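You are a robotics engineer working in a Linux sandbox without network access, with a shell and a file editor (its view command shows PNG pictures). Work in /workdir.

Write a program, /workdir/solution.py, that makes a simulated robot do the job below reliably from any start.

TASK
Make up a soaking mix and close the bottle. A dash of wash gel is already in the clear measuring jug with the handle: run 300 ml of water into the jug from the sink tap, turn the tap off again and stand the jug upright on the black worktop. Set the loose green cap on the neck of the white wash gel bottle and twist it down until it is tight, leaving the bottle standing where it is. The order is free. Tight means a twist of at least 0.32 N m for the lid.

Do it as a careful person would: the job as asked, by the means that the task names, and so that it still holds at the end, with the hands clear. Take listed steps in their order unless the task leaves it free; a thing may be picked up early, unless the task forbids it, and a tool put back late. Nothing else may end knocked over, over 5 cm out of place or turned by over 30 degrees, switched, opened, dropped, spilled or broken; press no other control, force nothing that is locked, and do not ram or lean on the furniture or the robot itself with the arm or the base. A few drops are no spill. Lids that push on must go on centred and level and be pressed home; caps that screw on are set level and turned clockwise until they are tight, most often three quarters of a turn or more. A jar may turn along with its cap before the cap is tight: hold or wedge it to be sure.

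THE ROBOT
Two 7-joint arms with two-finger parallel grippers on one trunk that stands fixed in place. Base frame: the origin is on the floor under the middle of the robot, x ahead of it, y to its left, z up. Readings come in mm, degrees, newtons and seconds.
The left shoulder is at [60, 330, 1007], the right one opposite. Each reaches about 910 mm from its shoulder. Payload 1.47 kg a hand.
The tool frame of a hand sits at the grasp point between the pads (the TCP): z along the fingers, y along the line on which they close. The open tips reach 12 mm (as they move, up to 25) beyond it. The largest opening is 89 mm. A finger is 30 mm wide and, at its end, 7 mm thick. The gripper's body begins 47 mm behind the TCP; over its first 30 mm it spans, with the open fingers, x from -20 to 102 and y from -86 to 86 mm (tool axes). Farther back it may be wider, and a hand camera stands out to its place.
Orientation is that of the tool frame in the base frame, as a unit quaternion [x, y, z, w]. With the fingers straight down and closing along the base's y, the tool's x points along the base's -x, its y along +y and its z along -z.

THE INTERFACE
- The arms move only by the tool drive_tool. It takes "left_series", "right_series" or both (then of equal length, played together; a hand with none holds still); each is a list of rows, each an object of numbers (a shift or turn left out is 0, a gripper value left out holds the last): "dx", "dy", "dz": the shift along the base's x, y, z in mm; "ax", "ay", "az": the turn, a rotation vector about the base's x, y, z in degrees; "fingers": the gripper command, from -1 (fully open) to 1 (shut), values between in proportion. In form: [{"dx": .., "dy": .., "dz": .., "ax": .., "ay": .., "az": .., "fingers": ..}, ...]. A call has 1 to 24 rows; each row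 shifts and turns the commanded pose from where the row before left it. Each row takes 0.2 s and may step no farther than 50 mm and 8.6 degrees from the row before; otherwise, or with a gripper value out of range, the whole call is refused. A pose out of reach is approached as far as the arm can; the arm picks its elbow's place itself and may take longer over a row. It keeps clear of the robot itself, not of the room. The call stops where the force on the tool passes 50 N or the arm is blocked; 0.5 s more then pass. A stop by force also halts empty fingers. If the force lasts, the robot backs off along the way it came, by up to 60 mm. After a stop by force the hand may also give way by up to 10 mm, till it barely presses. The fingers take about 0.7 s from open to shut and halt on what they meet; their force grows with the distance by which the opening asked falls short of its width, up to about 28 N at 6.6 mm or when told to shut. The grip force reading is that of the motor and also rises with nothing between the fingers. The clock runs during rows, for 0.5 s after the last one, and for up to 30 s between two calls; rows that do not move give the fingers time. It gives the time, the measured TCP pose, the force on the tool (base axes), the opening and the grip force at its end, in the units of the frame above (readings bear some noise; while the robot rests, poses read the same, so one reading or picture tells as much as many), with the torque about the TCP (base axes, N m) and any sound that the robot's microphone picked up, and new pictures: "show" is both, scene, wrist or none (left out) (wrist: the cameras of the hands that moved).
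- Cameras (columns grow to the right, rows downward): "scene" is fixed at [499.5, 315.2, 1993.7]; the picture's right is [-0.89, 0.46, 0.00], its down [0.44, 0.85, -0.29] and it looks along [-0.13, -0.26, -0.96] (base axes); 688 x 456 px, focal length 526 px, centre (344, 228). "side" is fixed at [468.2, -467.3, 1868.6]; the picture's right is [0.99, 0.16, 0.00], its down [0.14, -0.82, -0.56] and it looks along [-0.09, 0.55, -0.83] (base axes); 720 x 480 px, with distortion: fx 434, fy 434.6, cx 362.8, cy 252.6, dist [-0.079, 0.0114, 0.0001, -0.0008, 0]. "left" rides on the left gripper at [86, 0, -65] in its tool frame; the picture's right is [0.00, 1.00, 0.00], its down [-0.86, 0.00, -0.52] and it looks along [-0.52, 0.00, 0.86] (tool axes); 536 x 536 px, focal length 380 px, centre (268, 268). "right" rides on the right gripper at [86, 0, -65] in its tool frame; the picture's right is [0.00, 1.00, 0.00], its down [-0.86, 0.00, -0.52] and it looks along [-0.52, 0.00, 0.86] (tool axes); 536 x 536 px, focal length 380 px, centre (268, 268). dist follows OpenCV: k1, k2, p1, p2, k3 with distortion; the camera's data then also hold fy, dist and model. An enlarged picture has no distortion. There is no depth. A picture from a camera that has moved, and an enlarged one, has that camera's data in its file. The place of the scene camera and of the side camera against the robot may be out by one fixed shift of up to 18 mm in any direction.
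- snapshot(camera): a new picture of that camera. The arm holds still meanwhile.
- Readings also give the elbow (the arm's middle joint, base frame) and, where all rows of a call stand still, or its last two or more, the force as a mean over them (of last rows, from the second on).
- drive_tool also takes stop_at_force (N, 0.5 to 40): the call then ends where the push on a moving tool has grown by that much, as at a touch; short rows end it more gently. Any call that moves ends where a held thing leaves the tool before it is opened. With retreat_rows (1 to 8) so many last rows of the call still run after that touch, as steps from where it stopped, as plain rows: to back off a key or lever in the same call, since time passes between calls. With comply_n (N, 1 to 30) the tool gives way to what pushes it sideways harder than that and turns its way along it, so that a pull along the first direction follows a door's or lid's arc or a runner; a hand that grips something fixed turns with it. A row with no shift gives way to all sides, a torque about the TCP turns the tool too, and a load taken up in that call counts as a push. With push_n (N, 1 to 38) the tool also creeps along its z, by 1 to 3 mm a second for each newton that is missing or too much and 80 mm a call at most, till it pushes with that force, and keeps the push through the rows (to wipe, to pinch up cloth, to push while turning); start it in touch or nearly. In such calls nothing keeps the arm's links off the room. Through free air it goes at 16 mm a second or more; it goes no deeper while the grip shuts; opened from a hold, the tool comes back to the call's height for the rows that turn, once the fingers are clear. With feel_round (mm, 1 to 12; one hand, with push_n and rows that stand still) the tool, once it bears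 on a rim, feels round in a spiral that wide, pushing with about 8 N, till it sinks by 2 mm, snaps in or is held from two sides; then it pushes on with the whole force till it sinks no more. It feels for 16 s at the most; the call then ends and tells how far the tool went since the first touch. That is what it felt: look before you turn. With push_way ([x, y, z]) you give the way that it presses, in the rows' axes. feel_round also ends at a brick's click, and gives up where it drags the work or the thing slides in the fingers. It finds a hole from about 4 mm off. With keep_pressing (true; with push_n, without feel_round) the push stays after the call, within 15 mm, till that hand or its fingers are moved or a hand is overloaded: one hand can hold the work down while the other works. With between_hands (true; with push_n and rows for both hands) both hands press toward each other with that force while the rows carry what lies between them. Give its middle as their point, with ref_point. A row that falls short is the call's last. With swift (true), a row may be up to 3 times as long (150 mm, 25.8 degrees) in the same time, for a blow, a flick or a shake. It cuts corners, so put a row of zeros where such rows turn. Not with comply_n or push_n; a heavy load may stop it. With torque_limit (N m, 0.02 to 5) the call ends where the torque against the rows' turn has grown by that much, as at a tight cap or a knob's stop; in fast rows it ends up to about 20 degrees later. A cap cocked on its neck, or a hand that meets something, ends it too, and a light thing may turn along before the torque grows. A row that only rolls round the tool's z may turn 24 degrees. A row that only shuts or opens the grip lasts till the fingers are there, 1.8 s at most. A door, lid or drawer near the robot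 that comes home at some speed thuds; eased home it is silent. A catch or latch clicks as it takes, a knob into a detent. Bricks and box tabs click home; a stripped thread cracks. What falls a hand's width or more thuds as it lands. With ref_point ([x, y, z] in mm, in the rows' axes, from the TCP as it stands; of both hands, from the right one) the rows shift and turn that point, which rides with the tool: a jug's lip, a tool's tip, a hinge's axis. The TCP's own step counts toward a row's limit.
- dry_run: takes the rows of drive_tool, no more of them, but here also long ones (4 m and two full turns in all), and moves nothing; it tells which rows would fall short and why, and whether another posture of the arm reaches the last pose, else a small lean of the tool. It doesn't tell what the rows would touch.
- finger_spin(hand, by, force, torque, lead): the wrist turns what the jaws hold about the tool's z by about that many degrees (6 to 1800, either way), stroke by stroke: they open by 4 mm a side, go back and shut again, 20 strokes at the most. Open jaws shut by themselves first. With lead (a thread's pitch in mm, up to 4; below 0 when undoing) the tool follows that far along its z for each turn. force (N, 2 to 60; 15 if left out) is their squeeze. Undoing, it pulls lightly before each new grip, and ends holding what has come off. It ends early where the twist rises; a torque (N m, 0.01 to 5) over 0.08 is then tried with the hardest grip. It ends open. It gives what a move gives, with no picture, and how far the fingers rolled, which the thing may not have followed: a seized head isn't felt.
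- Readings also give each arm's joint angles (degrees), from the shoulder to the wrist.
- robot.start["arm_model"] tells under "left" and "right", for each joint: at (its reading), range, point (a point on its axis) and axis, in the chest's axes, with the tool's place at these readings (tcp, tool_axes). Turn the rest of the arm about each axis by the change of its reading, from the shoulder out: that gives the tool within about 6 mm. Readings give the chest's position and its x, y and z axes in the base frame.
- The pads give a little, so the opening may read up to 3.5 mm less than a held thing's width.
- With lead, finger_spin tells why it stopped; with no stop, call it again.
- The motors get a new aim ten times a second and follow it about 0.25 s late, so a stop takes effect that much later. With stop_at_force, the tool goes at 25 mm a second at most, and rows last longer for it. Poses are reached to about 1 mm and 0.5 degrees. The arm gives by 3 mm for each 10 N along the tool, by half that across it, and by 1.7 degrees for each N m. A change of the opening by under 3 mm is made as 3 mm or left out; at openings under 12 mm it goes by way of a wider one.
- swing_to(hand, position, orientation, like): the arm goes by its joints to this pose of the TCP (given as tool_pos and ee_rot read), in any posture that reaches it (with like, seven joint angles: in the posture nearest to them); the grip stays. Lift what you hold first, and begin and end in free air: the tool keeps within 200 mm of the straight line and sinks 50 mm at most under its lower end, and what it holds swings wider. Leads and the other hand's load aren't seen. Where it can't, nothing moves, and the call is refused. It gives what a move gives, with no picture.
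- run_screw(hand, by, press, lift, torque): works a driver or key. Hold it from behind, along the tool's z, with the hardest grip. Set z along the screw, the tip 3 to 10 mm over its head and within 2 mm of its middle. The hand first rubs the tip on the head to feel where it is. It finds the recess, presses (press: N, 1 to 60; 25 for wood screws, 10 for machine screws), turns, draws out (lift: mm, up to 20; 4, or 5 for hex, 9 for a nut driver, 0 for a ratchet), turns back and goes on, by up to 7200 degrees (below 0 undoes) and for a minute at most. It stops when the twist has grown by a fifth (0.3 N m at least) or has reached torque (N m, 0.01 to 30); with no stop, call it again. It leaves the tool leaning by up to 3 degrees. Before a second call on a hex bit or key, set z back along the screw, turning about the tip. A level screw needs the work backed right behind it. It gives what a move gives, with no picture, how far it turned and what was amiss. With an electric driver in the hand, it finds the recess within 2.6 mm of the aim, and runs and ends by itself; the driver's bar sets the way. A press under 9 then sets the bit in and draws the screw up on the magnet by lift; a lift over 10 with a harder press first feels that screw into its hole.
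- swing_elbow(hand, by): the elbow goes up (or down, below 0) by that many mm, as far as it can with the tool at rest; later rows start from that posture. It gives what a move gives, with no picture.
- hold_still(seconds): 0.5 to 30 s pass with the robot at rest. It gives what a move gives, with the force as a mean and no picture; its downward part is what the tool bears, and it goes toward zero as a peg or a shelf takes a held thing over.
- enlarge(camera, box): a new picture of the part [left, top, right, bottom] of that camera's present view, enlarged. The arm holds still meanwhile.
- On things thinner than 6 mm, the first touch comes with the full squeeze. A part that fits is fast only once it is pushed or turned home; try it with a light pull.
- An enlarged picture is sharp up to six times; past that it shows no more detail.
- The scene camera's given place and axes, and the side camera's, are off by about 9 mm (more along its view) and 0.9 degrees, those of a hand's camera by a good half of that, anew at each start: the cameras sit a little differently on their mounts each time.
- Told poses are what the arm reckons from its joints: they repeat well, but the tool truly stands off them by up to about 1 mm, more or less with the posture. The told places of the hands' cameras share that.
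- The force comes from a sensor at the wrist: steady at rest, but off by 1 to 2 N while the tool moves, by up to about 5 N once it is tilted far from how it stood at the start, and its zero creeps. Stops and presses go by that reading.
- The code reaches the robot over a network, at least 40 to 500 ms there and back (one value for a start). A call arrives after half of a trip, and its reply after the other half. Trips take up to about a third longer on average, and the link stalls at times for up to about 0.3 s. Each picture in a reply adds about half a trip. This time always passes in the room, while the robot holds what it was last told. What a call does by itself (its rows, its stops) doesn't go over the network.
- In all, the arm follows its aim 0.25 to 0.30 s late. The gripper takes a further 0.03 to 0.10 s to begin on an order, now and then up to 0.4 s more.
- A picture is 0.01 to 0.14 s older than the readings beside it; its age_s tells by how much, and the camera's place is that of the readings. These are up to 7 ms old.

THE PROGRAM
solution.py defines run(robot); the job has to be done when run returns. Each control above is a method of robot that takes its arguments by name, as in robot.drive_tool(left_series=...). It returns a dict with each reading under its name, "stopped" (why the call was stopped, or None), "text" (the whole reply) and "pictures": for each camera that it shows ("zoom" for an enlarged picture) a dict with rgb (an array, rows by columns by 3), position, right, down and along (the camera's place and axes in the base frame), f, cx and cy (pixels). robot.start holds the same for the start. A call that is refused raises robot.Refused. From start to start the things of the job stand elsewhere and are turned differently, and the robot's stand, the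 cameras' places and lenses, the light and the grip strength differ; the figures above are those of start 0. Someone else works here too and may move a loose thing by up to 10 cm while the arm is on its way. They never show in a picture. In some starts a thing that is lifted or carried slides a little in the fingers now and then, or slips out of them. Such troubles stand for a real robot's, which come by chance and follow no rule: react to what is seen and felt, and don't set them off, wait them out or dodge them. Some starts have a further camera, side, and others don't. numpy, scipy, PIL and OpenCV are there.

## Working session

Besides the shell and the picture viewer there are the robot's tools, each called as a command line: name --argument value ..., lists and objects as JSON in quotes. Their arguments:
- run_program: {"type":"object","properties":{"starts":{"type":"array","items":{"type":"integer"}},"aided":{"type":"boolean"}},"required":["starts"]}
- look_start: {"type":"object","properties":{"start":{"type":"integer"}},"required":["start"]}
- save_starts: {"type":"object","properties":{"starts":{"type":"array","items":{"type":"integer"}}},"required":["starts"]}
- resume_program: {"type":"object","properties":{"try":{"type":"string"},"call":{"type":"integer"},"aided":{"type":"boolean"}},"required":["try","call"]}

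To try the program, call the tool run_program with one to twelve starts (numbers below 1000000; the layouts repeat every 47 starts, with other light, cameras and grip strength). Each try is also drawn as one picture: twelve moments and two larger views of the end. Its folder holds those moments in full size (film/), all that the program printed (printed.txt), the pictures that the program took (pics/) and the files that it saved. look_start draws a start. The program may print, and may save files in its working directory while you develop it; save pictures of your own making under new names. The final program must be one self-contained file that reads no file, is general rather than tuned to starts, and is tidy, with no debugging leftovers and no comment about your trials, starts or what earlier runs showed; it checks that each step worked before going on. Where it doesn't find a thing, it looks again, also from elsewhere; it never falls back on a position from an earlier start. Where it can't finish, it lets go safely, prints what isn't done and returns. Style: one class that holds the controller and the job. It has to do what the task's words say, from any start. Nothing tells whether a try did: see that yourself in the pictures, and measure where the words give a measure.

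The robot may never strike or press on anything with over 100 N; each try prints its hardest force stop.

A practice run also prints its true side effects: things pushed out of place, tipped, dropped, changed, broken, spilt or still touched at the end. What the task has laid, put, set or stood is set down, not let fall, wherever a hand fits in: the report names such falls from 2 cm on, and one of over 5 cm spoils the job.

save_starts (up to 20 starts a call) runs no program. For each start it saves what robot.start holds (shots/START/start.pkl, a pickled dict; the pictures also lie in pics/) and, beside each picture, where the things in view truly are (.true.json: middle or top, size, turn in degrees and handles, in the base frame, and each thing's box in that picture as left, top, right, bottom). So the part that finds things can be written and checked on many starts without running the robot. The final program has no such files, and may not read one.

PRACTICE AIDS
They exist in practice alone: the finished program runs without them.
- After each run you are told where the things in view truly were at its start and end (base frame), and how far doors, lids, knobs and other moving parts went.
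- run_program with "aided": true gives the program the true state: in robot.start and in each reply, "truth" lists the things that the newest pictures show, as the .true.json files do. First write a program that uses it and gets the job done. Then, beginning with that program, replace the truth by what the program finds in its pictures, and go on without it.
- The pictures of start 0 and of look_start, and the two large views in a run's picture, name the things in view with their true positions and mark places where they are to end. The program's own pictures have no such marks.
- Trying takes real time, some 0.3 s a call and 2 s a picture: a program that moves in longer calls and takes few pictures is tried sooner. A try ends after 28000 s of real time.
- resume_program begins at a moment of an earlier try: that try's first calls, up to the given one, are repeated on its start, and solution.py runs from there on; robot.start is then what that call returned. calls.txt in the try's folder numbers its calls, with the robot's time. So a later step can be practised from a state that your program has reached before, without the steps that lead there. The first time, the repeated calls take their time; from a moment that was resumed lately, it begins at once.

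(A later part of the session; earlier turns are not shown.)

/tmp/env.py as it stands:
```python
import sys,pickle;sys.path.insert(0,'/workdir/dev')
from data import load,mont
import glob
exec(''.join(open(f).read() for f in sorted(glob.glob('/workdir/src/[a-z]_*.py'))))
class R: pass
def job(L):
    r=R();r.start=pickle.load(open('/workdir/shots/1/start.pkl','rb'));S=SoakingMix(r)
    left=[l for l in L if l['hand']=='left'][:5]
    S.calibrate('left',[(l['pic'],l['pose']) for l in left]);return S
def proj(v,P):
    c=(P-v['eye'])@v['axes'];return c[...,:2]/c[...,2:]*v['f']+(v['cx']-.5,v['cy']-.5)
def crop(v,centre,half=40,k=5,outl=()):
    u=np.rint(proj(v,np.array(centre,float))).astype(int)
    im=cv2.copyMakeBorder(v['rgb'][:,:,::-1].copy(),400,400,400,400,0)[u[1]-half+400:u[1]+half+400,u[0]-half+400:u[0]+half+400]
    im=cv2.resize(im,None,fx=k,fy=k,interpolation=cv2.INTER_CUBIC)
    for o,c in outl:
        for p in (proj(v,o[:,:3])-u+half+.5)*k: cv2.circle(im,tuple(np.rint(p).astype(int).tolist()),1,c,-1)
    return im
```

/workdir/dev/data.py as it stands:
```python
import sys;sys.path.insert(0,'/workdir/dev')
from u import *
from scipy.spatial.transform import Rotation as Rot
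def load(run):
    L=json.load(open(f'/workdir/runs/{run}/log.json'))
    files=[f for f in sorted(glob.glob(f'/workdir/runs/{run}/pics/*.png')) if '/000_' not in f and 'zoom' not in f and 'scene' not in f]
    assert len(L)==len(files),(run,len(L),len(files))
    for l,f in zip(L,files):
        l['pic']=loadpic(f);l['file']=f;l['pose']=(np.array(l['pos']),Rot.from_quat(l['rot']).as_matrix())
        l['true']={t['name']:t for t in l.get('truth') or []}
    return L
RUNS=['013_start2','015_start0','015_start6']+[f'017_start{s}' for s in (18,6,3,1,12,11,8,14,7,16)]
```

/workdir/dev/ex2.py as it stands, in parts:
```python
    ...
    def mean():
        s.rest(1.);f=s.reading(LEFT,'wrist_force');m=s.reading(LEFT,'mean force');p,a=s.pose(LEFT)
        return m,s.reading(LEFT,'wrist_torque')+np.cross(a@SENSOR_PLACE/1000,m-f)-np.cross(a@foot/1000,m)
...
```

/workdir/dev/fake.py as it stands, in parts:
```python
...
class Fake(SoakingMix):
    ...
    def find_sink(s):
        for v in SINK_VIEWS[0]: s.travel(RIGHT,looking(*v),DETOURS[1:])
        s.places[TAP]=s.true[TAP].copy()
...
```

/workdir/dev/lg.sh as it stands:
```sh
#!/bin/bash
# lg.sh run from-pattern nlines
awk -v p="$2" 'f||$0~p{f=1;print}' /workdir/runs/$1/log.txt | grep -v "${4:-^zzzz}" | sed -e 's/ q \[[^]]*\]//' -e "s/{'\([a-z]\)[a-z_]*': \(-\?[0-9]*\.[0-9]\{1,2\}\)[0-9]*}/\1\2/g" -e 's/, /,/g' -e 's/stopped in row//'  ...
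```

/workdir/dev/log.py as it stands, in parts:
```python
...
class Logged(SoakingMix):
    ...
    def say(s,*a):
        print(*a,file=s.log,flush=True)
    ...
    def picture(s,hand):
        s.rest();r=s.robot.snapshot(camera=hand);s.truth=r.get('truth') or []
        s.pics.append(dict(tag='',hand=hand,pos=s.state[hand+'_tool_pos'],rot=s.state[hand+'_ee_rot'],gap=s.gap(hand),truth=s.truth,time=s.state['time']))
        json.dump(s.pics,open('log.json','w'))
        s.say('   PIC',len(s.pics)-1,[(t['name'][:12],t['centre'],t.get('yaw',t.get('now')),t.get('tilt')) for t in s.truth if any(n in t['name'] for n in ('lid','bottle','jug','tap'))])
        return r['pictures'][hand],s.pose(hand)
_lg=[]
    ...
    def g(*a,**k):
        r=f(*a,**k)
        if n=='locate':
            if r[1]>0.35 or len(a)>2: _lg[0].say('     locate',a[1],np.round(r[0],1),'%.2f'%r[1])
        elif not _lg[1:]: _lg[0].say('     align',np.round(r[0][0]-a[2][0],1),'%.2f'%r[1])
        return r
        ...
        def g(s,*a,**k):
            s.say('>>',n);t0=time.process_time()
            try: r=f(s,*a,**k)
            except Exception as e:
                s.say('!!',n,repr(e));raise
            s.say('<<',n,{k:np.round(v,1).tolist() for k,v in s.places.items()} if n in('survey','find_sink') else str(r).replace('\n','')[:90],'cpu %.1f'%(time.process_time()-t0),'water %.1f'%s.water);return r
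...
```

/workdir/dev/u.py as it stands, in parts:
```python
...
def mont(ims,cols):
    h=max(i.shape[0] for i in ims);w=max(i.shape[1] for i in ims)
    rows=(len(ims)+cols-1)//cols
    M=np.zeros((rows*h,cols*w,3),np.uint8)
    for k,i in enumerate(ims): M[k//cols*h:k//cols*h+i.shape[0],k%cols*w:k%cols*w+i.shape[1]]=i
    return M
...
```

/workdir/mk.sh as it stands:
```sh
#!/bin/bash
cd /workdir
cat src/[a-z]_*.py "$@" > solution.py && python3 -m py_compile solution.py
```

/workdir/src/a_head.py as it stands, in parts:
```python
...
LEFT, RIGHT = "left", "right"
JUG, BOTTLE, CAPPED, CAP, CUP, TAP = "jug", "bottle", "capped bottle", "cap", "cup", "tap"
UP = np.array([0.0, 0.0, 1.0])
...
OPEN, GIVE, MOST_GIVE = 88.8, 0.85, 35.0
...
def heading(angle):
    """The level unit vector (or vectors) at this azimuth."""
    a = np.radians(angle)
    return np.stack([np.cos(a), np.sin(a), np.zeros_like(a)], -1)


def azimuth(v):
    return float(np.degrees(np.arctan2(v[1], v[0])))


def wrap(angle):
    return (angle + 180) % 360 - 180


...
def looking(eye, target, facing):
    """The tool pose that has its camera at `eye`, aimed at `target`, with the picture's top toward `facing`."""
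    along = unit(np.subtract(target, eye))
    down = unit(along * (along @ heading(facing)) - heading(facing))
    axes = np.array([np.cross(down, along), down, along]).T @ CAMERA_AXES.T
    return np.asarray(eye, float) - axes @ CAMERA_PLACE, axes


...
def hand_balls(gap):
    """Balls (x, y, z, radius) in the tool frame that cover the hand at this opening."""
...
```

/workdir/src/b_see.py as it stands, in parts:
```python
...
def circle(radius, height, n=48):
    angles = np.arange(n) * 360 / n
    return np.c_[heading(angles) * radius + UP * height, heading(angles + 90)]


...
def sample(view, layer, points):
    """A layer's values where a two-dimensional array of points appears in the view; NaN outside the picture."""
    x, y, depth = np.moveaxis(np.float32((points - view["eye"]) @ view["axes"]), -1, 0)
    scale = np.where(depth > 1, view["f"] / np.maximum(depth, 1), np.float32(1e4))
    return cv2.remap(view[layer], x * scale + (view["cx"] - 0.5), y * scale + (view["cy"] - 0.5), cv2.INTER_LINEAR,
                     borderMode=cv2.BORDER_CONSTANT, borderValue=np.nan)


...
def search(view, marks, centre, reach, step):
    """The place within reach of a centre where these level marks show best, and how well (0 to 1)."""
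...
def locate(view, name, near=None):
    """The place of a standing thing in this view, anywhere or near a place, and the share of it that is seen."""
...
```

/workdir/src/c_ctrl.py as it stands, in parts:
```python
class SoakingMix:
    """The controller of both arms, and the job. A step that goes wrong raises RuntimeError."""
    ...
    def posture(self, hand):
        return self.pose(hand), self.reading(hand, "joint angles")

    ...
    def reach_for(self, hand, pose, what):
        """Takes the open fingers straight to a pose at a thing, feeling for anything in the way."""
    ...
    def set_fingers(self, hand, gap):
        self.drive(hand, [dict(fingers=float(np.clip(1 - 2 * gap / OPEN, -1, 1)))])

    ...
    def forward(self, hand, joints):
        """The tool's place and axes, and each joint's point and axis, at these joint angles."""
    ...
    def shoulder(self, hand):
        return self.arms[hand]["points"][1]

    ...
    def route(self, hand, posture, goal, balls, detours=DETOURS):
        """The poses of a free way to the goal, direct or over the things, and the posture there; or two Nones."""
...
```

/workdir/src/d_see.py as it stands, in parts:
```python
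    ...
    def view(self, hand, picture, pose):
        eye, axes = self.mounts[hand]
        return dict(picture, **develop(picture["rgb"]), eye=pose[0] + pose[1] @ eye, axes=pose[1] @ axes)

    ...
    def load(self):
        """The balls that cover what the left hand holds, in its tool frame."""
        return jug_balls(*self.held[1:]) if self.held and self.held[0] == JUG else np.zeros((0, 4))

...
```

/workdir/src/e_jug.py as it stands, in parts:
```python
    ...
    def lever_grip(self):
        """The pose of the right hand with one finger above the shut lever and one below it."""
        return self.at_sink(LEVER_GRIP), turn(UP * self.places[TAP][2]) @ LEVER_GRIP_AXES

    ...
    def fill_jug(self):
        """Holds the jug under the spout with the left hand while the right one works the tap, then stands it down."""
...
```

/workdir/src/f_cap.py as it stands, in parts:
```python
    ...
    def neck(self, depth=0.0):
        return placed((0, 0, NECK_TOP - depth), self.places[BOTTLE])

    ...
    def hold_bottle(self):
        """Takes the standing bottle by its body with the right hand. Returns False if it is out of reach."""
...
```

View /tmp/a.png

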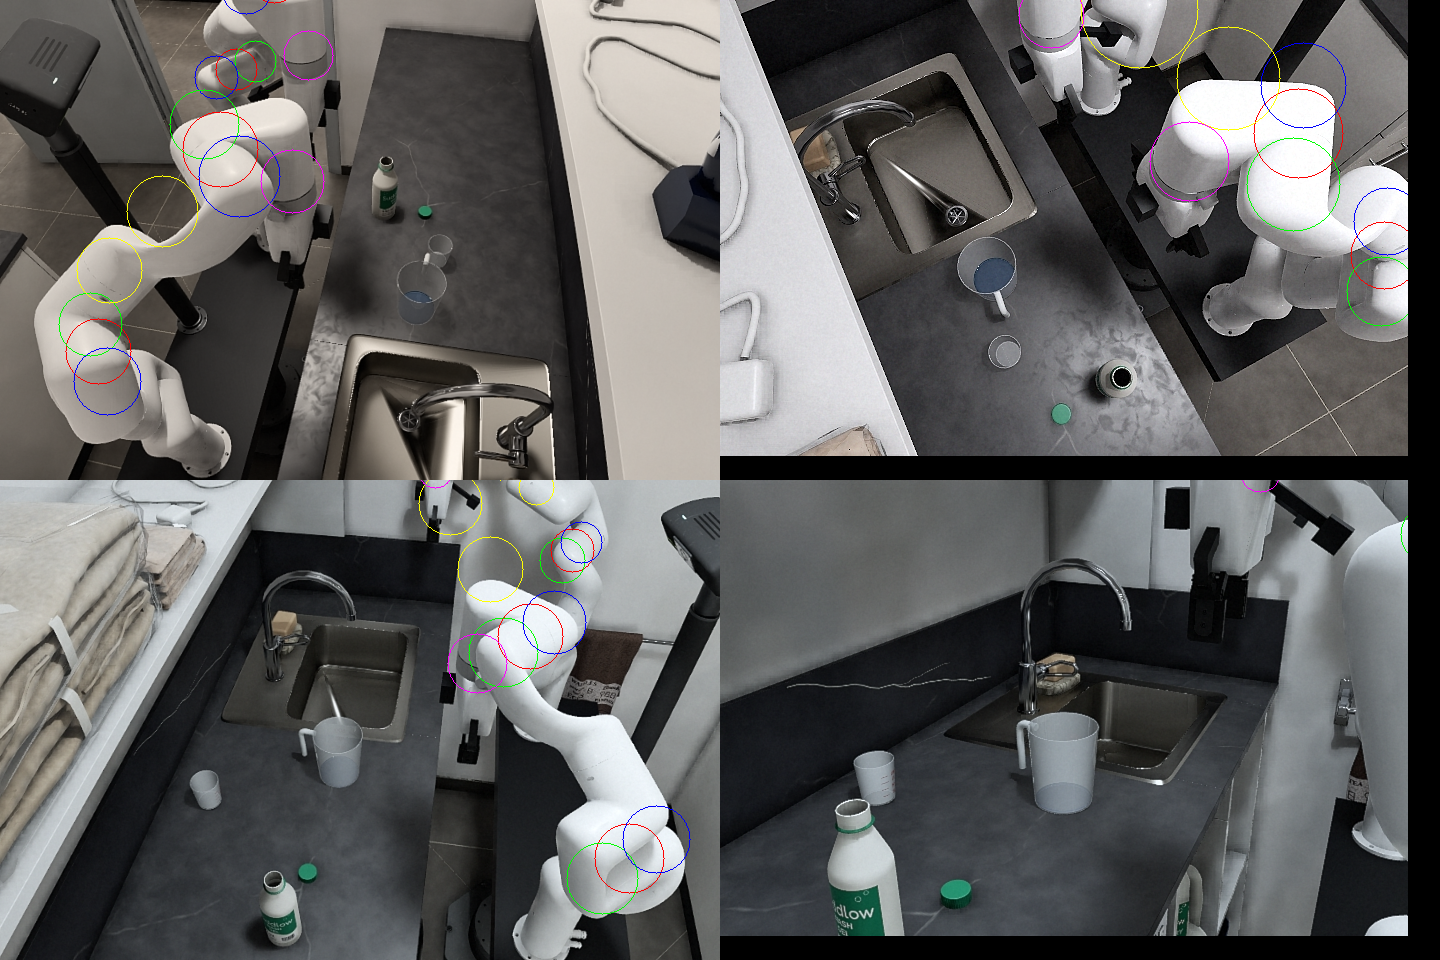

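```bash
cd /workdir && cat > /tmp/k3.py <<'E'
exec(open('/tmp/env.py').read())
import re
np.set_printoptions(suppress=True,precision=0,linewidth=150)
for st in (10,9,7,5,8,11,12,13,14):
    r=R();r.start=pickle.load(open(f'/workdir/shots/{st}/start.pkl','rb'));S=SoakingMix(r)
    lines=open(f'runs/026_start{st}/log.txt').read().split('\n');real=None
    for k,l in enumerate(lines):
        m=re.match(r'\s*[\d.]+ ([lr]) n=.* g ([\d.]+) .*q (\[.*?\])',l)
        if m:
            h=LEFT if m[1]=='l' else RIGHT;q=np.array(eval(m[3]),float);p,a,_,_=S.forward(h,q)
            S.state.update({h+'_tool_pos':p,h+'_ee_rot':Rotation.from_matrix(a).as_quat(),h+'_joint angles':q,h+'_finger_gap':float(m[2])})
        if l.startswith('<< survey'): S.places={k:np.array(v) for k,v in eval(re.search(r'\{.*\}',l)[0]).items()}
        if l.startswith('>> hold_bottle'):
            real=[re.search(r'q (\[.*?\])',x)[1] for x in lines[k:k+3] if ' r n=' in x][-1:];break
    S.places.pop(CAP,None)
    class Done(Exception): pass
    def travel(hand,goal):
        poses,there=S.route(hand,S.posture(hand),goal,hand_balls(OPEN))
        print(st,'pred',there[1],'real',real,len(poses),'maxz',max(p[0][2] for p in poses),'aside',wrap(azimuth(goal[1][:,2])-azimuth(S.neck()-S.shoulder(RIGHT))));raise Done
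    S.travel=travel;S.set_fingers=lambda *a:None
    try: print(st,S.hold_bottle(),S.places)
    except Done: pass
E
python3 /tmp/k3.py 2>&1 | cut -c1-250;  dev/lg.sh 026_start7 '>> palm_stroke' 42 'settled\|PIC\|locate' | cut -c1-130 | grep -v ' l n=2'
```

```text
10 pred [ 35.  61.  49.  83.  12. -53. -50.] real ['[35, 57, 46, 86, 13, -53, -46]'] 29 maxz 1318.5607237188797 aside -6.0
9 pred [ 51.  54.  42.  90.  36. -76. -51.] real ['[53, 53, 39, 91, 37, -75, -50]'] 22 maxz 1303.4727039055986 aside -24.0
7 False {'tap': array([ 743., -276.,   -0.]), 'cup': array([699., 194.,   0.]), 'jug': array([485.,  84., 134.]), 'bottle': array([434., 446.,   0.])}
5 pred [  54.   27.  -38.  110.  111.   90. -130.] real ['[51, 27, -35, 110, 110, 89, -131]'] 25 maxz 1311.9633289992726 aside 48.0
8 pred [  61.   22.  -55.  123.  116.   88. -133.] real ['[56, 20, -49, 123, 114, 86, -134]'] 23 maxz 1309.9597971473486 aside 42.0
11 pred [  94.  -69.  -81.  150.   34.   43. -111.] real ['[95, -72, -82, 151, 30, 41, -108]'] 23 maxz 1314.9977578382045 aside 54.0
12 pred [  46.   43.   -2.   74.  149.   31. -152.] real ['[45, 43, -1, 73, 149, 30, -152]'] 27 maxz 1316.603612987096 aside 12.0
13 pred [  50.   20.  -22.  116.  112.   78. -135.] real ['[45, 19, -18, 116, 111, 77, -135]'] 25 maxz 1316.4268696376914 aside 42.0
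14 pred [  44.   27.  -30.  108.  116.   80. -131.] real ['[43, 26, -30, 110, 115, 80, -132]'] 26 maxz 1380.0 aside 42.0
>> palm_stroke
 wrench -0.018 [-0.36 0.53 0.15]
 wrench -0.006 [-1.72 0.22 8.93]
 wrench 0.018 [-4. 0.16 25.52]
 wrench 0.024 [-5.61 -0.14 42.48]
 wrench 0.014 [-4.95 0.67 45.58]
 wrench -0.012 [-2.4 0.64 45.42]
 250.0 l n=9 [454.9,467.2,1079.4] F [0.5,1.9,44.8] T [-0.84,1.12,0.02] g 88.9 0.0 
 wrench 0.033 [-0.72 1.18 45.16]
 253.8 l n=9 [457.3,465.0,1079.3] F [0.9,1.4,44.5] T [-0.77,1.08,0.02] g 88.9 0.1 
 wrench 0.014 [ 1.07 1.2 44.52]
 257.5 l n=9 [459.7,462.6,1079.5] F [-1.0,-0.3,45.9] T [-0.62,1.11,0.02] g 88.9 0.0 
 wrench 0.005 [-0.86 -0.43 45.94]
 261.4 l n=9 [461.6,459.9,1079.3] F [2.6,1.0,45.5] T [-0.61,1.26,0.03] g 88.9 0.1 
 wrench 0.011 [ 2.41 0.89 45.37]
 265.1 l n=9 [463.3,456.3,1079.3] F [-1.2,-0.6,45.9] T [-0.48,1.13,0.03] g 88.9 0.1 
 wrench 0.002 [-1.02 -0.74 45.99]
 268.9 l n=9 [464.8,453.3,1079.4] F [1.4,0.8,46.2] T [-0.43,1.31,0.07] g 88.9 0.1 
 wrench 0.052 [ 1.76 0.65 45.76]
 272.8 l n=9 [465.6,450.1,1079.0] F [-2.0,-1.1,45.8] T [-0.2,1.16,0.21] g 88.9 0.0 
 wrench 0.134 [-1.65 -0.77 45.95]
 276.6 l n=9 [466.0,446.7,1079.3] F [-0.7,-0.3,44.8] T [-0.27,1.21,0.35] g 88.9 0.1 
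 wrench 0.175 [ 0.8 -0.59 45.86]
 280.4 l n=9 [466.0,443.5,1078.9] F [-0.7,0.3,44.9] T [-0.15,1.23,0.38] g 88.9 0.1 
 wrench 0.278 [-0.59 0.18 45.02]
 284.1 l n=9 [465.6,440.3,1079.0] F [-1.2,0.1,47.1] T [-0.07,1.28,0.39] g 88.9 0.0 
 wrench 0.264 [-1.04 0.19 47.03]
 288.1 l n=9 [465.0,436.5,1079.1] F [0.5,0.0,45.1] T [0.0,1.3,0.35] g 88.9 0.0 
 wrench 0.258 [ 0.74 -0.12 45.02]
 291.8 l n=9 [463.9,432.9,1078.8] F [0.3,-1.4,46.0] T [0.19,1.34,0.44] g 88.9 0.0 
 wrench 0.284 [ 0.1 -1.21 46.28]
 294.6 l n=4 [460.1,432.1,1080.4] F [0.7,1.0,2.7] T [-0.05,0.1,-0.03] g 88.9 0.1 
<< palm_stroke 0.30146548417717184 cpu 0.2 water 293.6
<< tighten_pressed 0.30146548417717184 cpu 0.4 water 293.6
 295.6 l n=1 f-1.0 [459.9,432.4,1080.4] F [0.4,0.5,3.2] T [0.02,0.07,-0.04] g 88.9 0.0 
 297.6 l n=6 [458.9,430.0,1154.0] F [-0.1,0.3,0.5] T [-0.03,0.01,-0.03] g 88.9 0.1 
!! close_bottle RuntimeError('the cap took a twist of only 0.30 N m')
```

```bash
cd /workdir && for s in 6 12 4 10; do echo start $s; awk '/>> run_water/{f=1} /<< run_water/{f=0} f' runs/026_start$s/log.txt | awk '/weigh/{printf "%s:%s ",$2,$3} / r n=/{printf "[%s z%s] ",$1,($4 ~ /fingers/)?"grip":$6}END{print ""}'; done; for s in 5 6 7 8 9 10 11 12 13 14 18; do echo -n "$s: "; awk '/>> set_cap_on/{f=1} /<< set_cap_on/{f=0} f' runs/026_start$s/log.txt | awk '/2.0}/{n++} /<< feel_for/{printf "pecks %d sunk %.1f; ",n,$3;n=0} /align/{printf "%s ",$0} END{print ""}' | tr -s ' '; done
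```

```text
start 6
[65.5 zgrip] [66.6 z1017.7]] 67.6:10.2 68.7:20.4 69.8:29.6 70.8:41.8 71.9:58.1 73.0:69.3 74.0:83.6 75.1:92.8 76.2:105.0 77.2:118.2 78.3:127.4 79.4:137.6 80.5:148.8 81.5:163.1 82.6:177.4 83.7:187.6 84.8:196.7 85.8:210.0 86.9:222.2 88.0:235.5 89.0:249.7 90.1:259.9 91.2:271.2 [93.4 z1006.2]] [96.3 zgrip] [97.9 z1032.3]] 100.0:296.6 102.6:302.8 [106.0 z[720.1,] [107.2 zgrip] [108.0 z1005.9]] [109.7 zgrip] [111.3 z1027.5]] 113.4:311.9 116.0:316.0 [119.4 z[721.5,] [120.2 z1008.4]] [122.3 zgrip] [123.1 z1006.1]] [125.7 zgrip] [127.3 z1022.4]] 129.4:325.2 131.9:324.2 
start 12
[81.2 zgrip] [82.5 z1017.2]] 83.9:17.3 85.3:22.4 86.7:36.7 [87.8 z1019.4]] 89.3:61.2 90.7:80.5 92.1:101.9 93.5:115.2 94.9:138.6 96.3:157.0 97.7:177.4 99.1:193.7 100.5:230.4 102.0:249.7 [104.9 z1007.0]] [106.8 zgrip] [108.8 z1033.3]] 111.2:280.3 114.1:277.3 [117.8 z[722.7,] [119.9 zgrip] [121.2 z1013.7]] 122.6:280.3 124.0:285.4 125.4:289.5 [128.2 z1007.1]] [129.9 zgrip] [131.8 z1028.3]] 134.3:314.0 137.2:317.0 
start 4
[68.8 zgrip] [70.0 z1016.8]] 71.1:-2.0 72.3:6.1 73.5:15.3 74.7:22.4 [75.7 z1019.3]] 76.8:37.7 78.0:48.9 79.2:59.1 80.3:69.3 81.5:83.6 82.7:94.8 83.8:137.6 85.0:159.0 86.2:173.3 87.3:185.5 88.5:198.8 89.7:211.0 90.8:222.2 92.0:236.5 93.2:246.7 94.3:257.9 95.5:271.2 [98.0 z1007.3]] [99.5 zgrip] [101.3 z1033.1]] 103.4:293.6 106.1:292.6 
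start 10
[73.2 zgrip] [74.5 z1016.9]] 75.8:19.4 77.0:26.5 78.3:41.8 79.7:57.1 80.9:72.4 82.2:83.6 83.5:99.9 84.8:110.1 86.0:123.3 87.3:136.6 88.6:153.9 89.9:165.1 91.1:179.4 92.4:193.7 93.7:206.9 94.9:223.2 96.2:239.6 97.5:251.8 98.7:266.1 [101.5 z1006.0]] [103.2 zgrip] [105.0 z1033.8]] 107.3:298.7 110.1:292.6 
5:  align [ 0.1 -0.3 -0.2] 0.72 pecks 2 sunk 9.5; 
6:  align [-1.7 -0.5 -0.2] 0.51 pecks 1 sunk 10.4; 
7:  align [-0.4 -0.2 -0.1] 0.77 pecks 1 sunk 9.8; 
8:  align [ 0. -0.8 -0.1] 0.63 pecks 1 sunk 9.5; 
9:  align [ 0.7 -0.1 -0.3] 0.70 pecks 1 sunk 10.1; 
10:  align [ 0.8 -0.4 -0.2] 0.74 pecks 1 sunk 9.7; 
11:  align [-0.3 -0.1 -0.2] 0.79 pecks 2 sunk 9.6; 
12:  align [ 0.2 0.4 -0.1] 0.54 pecks 3 sunk 9.6; 
13:  align [ 0.4 0.1 -0.3] 0.73 pecks 4 sunk 9.7; 
14:  align [-0.2 -0.1 -0.1] 0.53 pecks 1 sunk 9.4; 
18:  align [ 0.6 0.1 -0. ] 0.65 pecks 2 sunk 9.1; 
```

```bash
cd /workdir && cat > /tmp/w1.py <<'E'
exec(open('/tmp/env.py').read())
ims=[]
for run in ('026_start4','026_start6','026_start12'):
    L=load(run);S=job(L);n=0
    k=[i for i,l in enumerate(L) if l['hand']=='left' and l['gap']<15][-1]
    ims.append(cv2.resize(L[k+1]['pic']['rgb'][:,:,::-1],(400,400),interpolation=cv2.INTER_AREA))
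    for l in L[k+2:k+6]:
        v=S.view('left',l['pic'],l['pose']);p,sh=locate(v,JUG)
        if sh>.5 and n<2: ims.append(crop(v,(p[0],p[1],1000),100,2));n+=1
    ims+=[np.zeros((400,400,3),np.uint8)]*(2-n)
cv2.imwrite('/tmp/a.png',mont(ims,3))
E
python3 /tmp/w1.py
```

```text
(no output)
```

View /tmp/a.png

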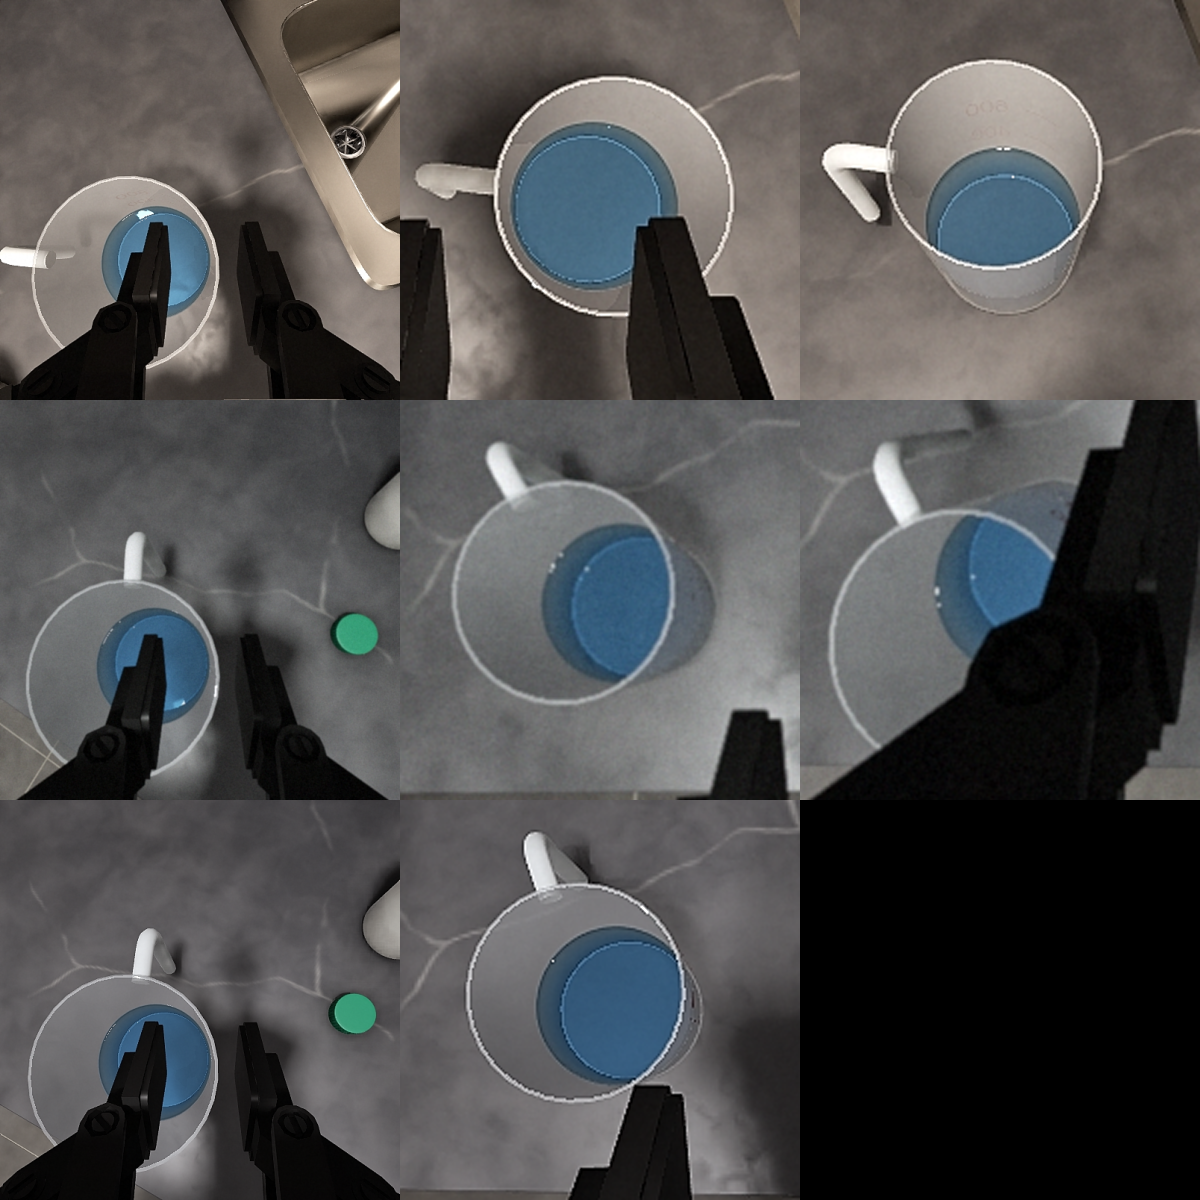

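```bash
cd /workdir && cat > /tmp/w2.py <<'E'
exec(open('/tmp/env.py').read())
import re
def blue(v):
    rgb=cv2.GaussianBlur(np.float32(v['rgb']),(0,0),.6);g=rgb.mean(2)
    r,gr,b=np.moveaxis(rgb/np.median((rgb+1)/(g[...,None]+1),(0,1)),2,0);v['blue']=b-r
def level(v,place,R0=51.0,T=.0611):
    hs=np.arange(921,1000,.25);o=circle(1,0,72)[:,:3];c=np.r_[place[:2],0]
    P=c+o*(R0-T*(1050-hs))[:,None,None]+UP*hs[:,None,None]
    px=(v['eye'][2]-970)/v['f']
    t=(1050-P[...,2:])/(v['eye'][2]-P[...,2:]);vis=np.linalg.norm((P+t*(v['eye']-P)-c)[...,:2],axis=2)<48
    resp=np.nan_to_num(sample(v,'blue',P-o*1.2*px)-sample(v,'blue',P+o*1.2*px))*vis
    sc=resp.sum(1)/72;sc=np.convolve(sc,[1,2,3,2,1],'same')/9
    hi=np.where(hs>935,sc,0)
    return hs[hi.argmax()],hi.max(),hs[sc.argmax()],sc.max()
if __name__=='__main__':
  D=[]
  for run in sorted(os.path.basename(p) for p in glob.glob('/workdir/runs/02[26]_*')) if 0 else [p.split('/')[-1] for p in sorted(glob.glob('/workdir/runs/02[26]_*'))]:
    L=load(run);S=job(L);w=re.search(r'jug: (\d+)',open(f'runs/{run}/printed.txt').read())[1]
    k=[i for i,l in enumerate(L) if l['hand']=='left' and l['gap']<15];s=f'{run} w {w} gel'
    v=S.view('left',L[k[0]-1]['pic'],L[k[0]-1]['pose']);blue(v);p,sh=locate(v,JUG);s+=' %.1f (%.0f) |'%level(v,p)[2:];D.append((run,0,v,p))
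    for l in L[k[-1]+1:k[-1]+6]:
        v=S.view('left',l['pic'],l['pose']);p,sh=locate(v,JUG);blue(v)
        if sh>.6: s+=' %.1f (%.0f)'%level(v,p)[:2];D.append((run,int(w),v,p))
    print(s)
  pickle.dump(D,open('/tmp/levels.pkl','wb'))
E
python3 /tmp/w2.py
```

```text
022_start0 w 305 gel 929.5 (9) | 973.2 (8) 972.2 (8)
022_start1 w 303 gel 930.0 (12) | 972.0 (12) 973.2 (19) 970.8 (10)
022_start18 w 310 gel 931.0 (7) | 978.5 (8) 975.5 (9) 975.2 (4)
022_start2 w 298 gel 928.2 (10) | 976.5 (10) 974.2 (11) 972.8 (5)
022_start3 w 299 gel 926.5 (12) | 937.2 (13) 973.2 (4) 975.0 (5) 976.5 (13) 974.8 (5)
022_start6 w 310 gel 929.8 (11) | 974.2 (11) 972.5 (8)
026_start10 w 293 gel 928.8 (8) | 975.0 (10) 971.8 (20) 974.5 (12)
026_start11 w 300 gel 927.8 (8) | 937.2 (10) 938.0 (6) 972.2 (18)
026_start12 w 317 gel 929.8 (8) | 974.2 (9) 974.0 (11)
026_start13 w 303 gel 928.2 (15) | 976.5 (10) 974.2 (7)
026_start14 w 297 gel 929.5 (6) | 976.5 (8) 976.2 (7) 978.5 (15)
026_start18 w 301 gel 929.2 (7) | 976.8 (9) 973.8 (9) 973.5 (4)
026_start4 w 293 gel 926.8 (12) | 935.8 (16) 966.2 (22) 936.8 (8)
026_start5 w 296 gel 930.0 (11) | 975.5 (9) 973.2 (6)
026_start6 w 324 gel 930.5 (9) | 974.5 (10) 972.5 (8)
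026_start7 w 294 gel 930.5 (11) | 937.0 (10) 976.8 (5) 972.5 (16)
026_start8 w 296 gel 929.0 (8) | 972.5 (8) 972.8 (7) 972.5 (9) 970.8 (16)
026_start9 w 305 gel 927.0 (11) | 936.2 (12) 969.8 (5) 966.2 (7) 937.8 (9)
```

```bash
cd /workdir && for d in runs/02[26]_*; do echo -n "${d:5}: "; awk '/>> run_water/{f=1} /<< run_water/{f=0} f' $d/log.txt | awk '/weigh/{if(t)printf "%.0f ",($3-w)/($2-t); t=$2;w=$3} / r n=/{if(t&&!b)printf "| ";b=1;next}{b=0}END{print " =",w}'; done; grep -n hold_still runs/026_start4/calls.txt | sed -n '18,22p' | cut -c1-300; grep -h weigh runs/026_start4/log.txt | sed -n '9,13p'
```

```text
022_start0: 8 10 8 9 11 10 10 12 10 7 15 9 10 10 10 8 11 10 8 14 12 9 12 12 | 2 0 | | 1 3 | 1 0  = 304.8
022_start1: 14 10 14 12 13 15 9 14 13 10 12 12 13 14 12 12 14 12 10 | 5 0  = 302.8
022_start18: 10 10 15 11 11 7 12 10 10 10 11 11 13 7 10 15 8 11 12 13 9 | 2 0 | | 0 7 | 1 1  = 309.9
022_start2: 10 12 14 11 14 13 12 10 12 11 13 15 12 13 11 11 | 4 -1  = 297.7
022_start3: 9 12 11 10 7 10 12 6 11 9 11 14 10 10 8 11 11 | 2 -1 | | 1 4 | 1 1  = 298.7
022_start6: 6 6 | 11 12 14 14 13 11 10 12 9 12 16 9 11 12 13 11 14 12 11 | 4 1  = 309.9
026_start10: 6 12 11 13 9 13 8 11 10 13 9 12 11 10 14 13 9 12 | 4 -2  = 292.6
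026_start11: 10 14 15 14 16 13 12 15 12 13 12 12 14 14 | 4 0  = 299.7
026_start12: 4 10 | 9 14 15 9 17 13 15 12 26 13 | 3 -1 | | 0 4 3 | 3 1  = 317.0
026_start13: 7 16 7 9 9 8 8 7 6 11 7 7 9 8 9 6 12 12 8 7 7 9 9 9 7 10 7 9 | 2 -1 | | 0 5 | 1 0  = 302.8
026_start14: 10 9 11 9 10 8 9 13 12 8 9 9 8 7 9 8 9 9 11 8 11 11 10 7 11 12 | 2 -0  = 296.6
026_start18: 7 6 | 11 15 16 19 14 15 14 13 15 17 13 13 20 | 3 2 | | -1 4 | 1 1  = 300.7
026_start4: 7 8 6 | 7 9 8 9 12 9 39 18 12 11 11 10 10 12 8 10 11 | 3 -0  = 292.6
026_start5: 9 10 10 9 9 11 8 9 8 11 7 10 9 9 9 9 8 8 7 9 11 | 3 0  = 295.6
026_start6: 9 8 12 15 10 14 8 11 13 8 9 10 14 13 9 8 13 11 12 14 9 10 | 3 2 | | 1 2 | | 1 -0  = 324.2
026_start7: 2 12 | 11 15 14 15 16 14 14 16 16 19 15 | 5 0  = 293.6
026_start8: 11 15 15 11 14 12 15 15 12 12 13 15 | 3 0  = 295.6
026_start9: 7 10 7 11 10 7 8 12 6 6 8 6 7 8 5 | 10 10 10 10 12 10 10 12 13 13 | 4 0  = 304.8
52:52 78.0 s hold_still
53:53 79.2 s hold_still
54:54 80.3 s hold_still
55:55 81.5 s hold_still
56:56 82.7 s hold_still
   weigh 81.5 83.6 
   weigh 82.7 94.8 
   weigh 83.8 137.6 
   weigh 85.0 159.0 
   weigh 86.2 173.3 
```

```bash
cd /workdir && cat > dev/ex4.py <<'E'


class Ex(Logged):
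    def shot(s,tag):
        s.picture(LEFT)
        z=s.robot.enlarge(camera=LEFT,box=[70,220,370,520])['pictures']['zoom']
        s.say('SHOT',tag,s.water,z['rgb'].shape,z['f'],z['cx'],z['cy'])
    def weigh(s,*a):
        r=super().weigh(*a);s.say('     mean',s.state['left_mean force'],s.state['left_tool_pos'],s.state['left_wrist_torque'],s.state['left_finger_gap']);return r
    def run_water(s):
        global WATER
        s.shot('empty')
        for WATER in (150.,300.):
            super().run_water();s.shot('full')
            if WATER<200: s.reach_for(RIGHT,s.lever_grip(),'lever')
        for _ in range(6): s.weigh(0,2.)
        s.water=300
def run(robot):
    s=Ex(robot);_lg.append(s)
    s.find_sink();s.fill_jug()
    j=s.places[JUG];out=azimuth(np.r_[j[:2],0]-s.shoulder(LEFT))
    s.set_fingers(LEFT,OPEN)
    for a in (0,50,-50):
        try:
            s.travel(LEFT,looking(np.r_[j[:2],1230]-130*heading(out+a),np.r_[j[:2],1000],out+a))
        except RuntimeError: continue
        s.picture(LEFT);s.robot.enlarge(camera=LEFT,box=[148,130,388,370])
E
./mk.sh dev/log.py dev/ex4.py
```

```text
(no output)
```

run_program --starts '[4,9,0]' --aided true

```text
start 4: the program ran to its end; ended at 210 s after 141 calls; force stops 0; side effects: detergent bottle is still touched; picture: runs/027_start4/film.png
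truly, at the start (base frame, mm): measuring jug middle [579.0, 36.0, 985.0], turned 37.0 degrees; black worktop top [680.0, 600.0, 920.0], turned -90.0 degrees; wash gel bottle middle [508.0, 296.0, 1019.0], turned -175.0 degrees
truly, at the end (base frame, mm): measuring jug middle [592.0, 99.0, 985.0], turned 61.0 degrees; black worktop top [680.0, 600.0, 920.0], turned -90.0 degrees; wash gel bottle middle [514.0, 302.0, 1021.0], turned -175.0 degrees; sink tap middle [824.0, -333.0, 997.0], turned to -0.0 degrees (shut 0.0, open 50.0); laundry soap bar middle [855.0, -435.0, 969.0], turned -95.0 degrees; soap dish middle [855.0, -425.0, 935.0], turned -98.0 degrees; lid middle [620.0, 300.0, 928.0], turned -90.0 degrees; dosing cup middle [800.0, 335.0, 955.0], turned -90.0 degrees
truly, parts that move: sink tap turns from 0 (shut) to 50 (open) degrees: -0 at the start, -0 to 7.8 on the way, -0 at the end

start 9: the program ran to its end; ended at 191 s after 134 calls; force stops 0; side effects: none; picture: runs/027_start9/film.png
truly, at the start (base frame, mm): measuring jug middle [595.0, 75.0, 985.0], turned -20.0 degrees; wash gel bottle middle [445.0, 351.0, 1019.0], turned -108.0 degrees
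truly, at the end (base frame, mm): measuring jug middle [552.0, 184.0, 985.0], turned 11.0 degrees; wash gel bottle middle [445.0, 351.0, 1019.0], turned -108.0 degrees; sink tap middle [774.0, -233.0, 997.0], turned to -0.0 degrees (shut 0.0, open 50.0); laundry soap bar middle [805.0, -335.0, 969.0], turned -95.0 degrees; soap dish middle [805.0, -325.0, 935.0], turned -98.0 degrees; lid middle [570.0, 400.0, 928.0], turned -90.0 degrees; dosing cup middle [699.0, 250.0, 955.0], turned -90.0 degrees; tumble dryer programme dial middle [345.0, 473.0, 783.0], turned to 0.0 degrees (shut -144.0, open 144.0)
truly, parts that move: sink tap turns from 0 (shut) to 50 (open) degrees: -0 at the start, -0 to 6.5 on the way, -0 at the end; tumble dryer programme dial turns from -144 (shut) to 144 (open) degrees: 0 at the start, 0 to 0 on the way, 0 at the end

start 0: the program ran to its end; ended at 165 s after 120 calls; force stops 0; side effects: none; picture: runs/027_start0/film.png
truly, at the start (base frame, mm): measuring jug middle [523.0, 69.0, 985.0], turned 83.0 degrees; black worktop top [580.0, 650.0, 920.0], turned -90.0 degrees; wash gel bottle middle [402.0, 340.0, 1019.0], turned 64.0 degrees
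truly, at the end (base frame, mm): measuring jug middle [715.0, 152.0, 985.0], turned 120.0 degrees; black worktop top [580.0, 650.0, 920.0], turned -90.0 degrees; wash gel bottle middle [402.0, 340.0, 1019.0], turned 64.0 degrees; sink tap middle [724.0, -283.0, 997.0], turned to -0.0 degrees (shut 0.0, open 50.0); laundry soap bar middle [755.0, -385.0, 969.0], turned -95.0 degrees; soap dish middle [755.0, -375.0, 935.0], turned -98.0 degrees; dosing cup middle [563.0, 200.0, 955.0], turned -90.0 degrees; lid middle [520.0, 350.0, 928.0], turned -90.0 degrees
truly, parts that move: sink tap turns from 0 (shut) to 50 (open) degrees: -0 at the start, -0 to 8.6 on the way, -0 at the end
```

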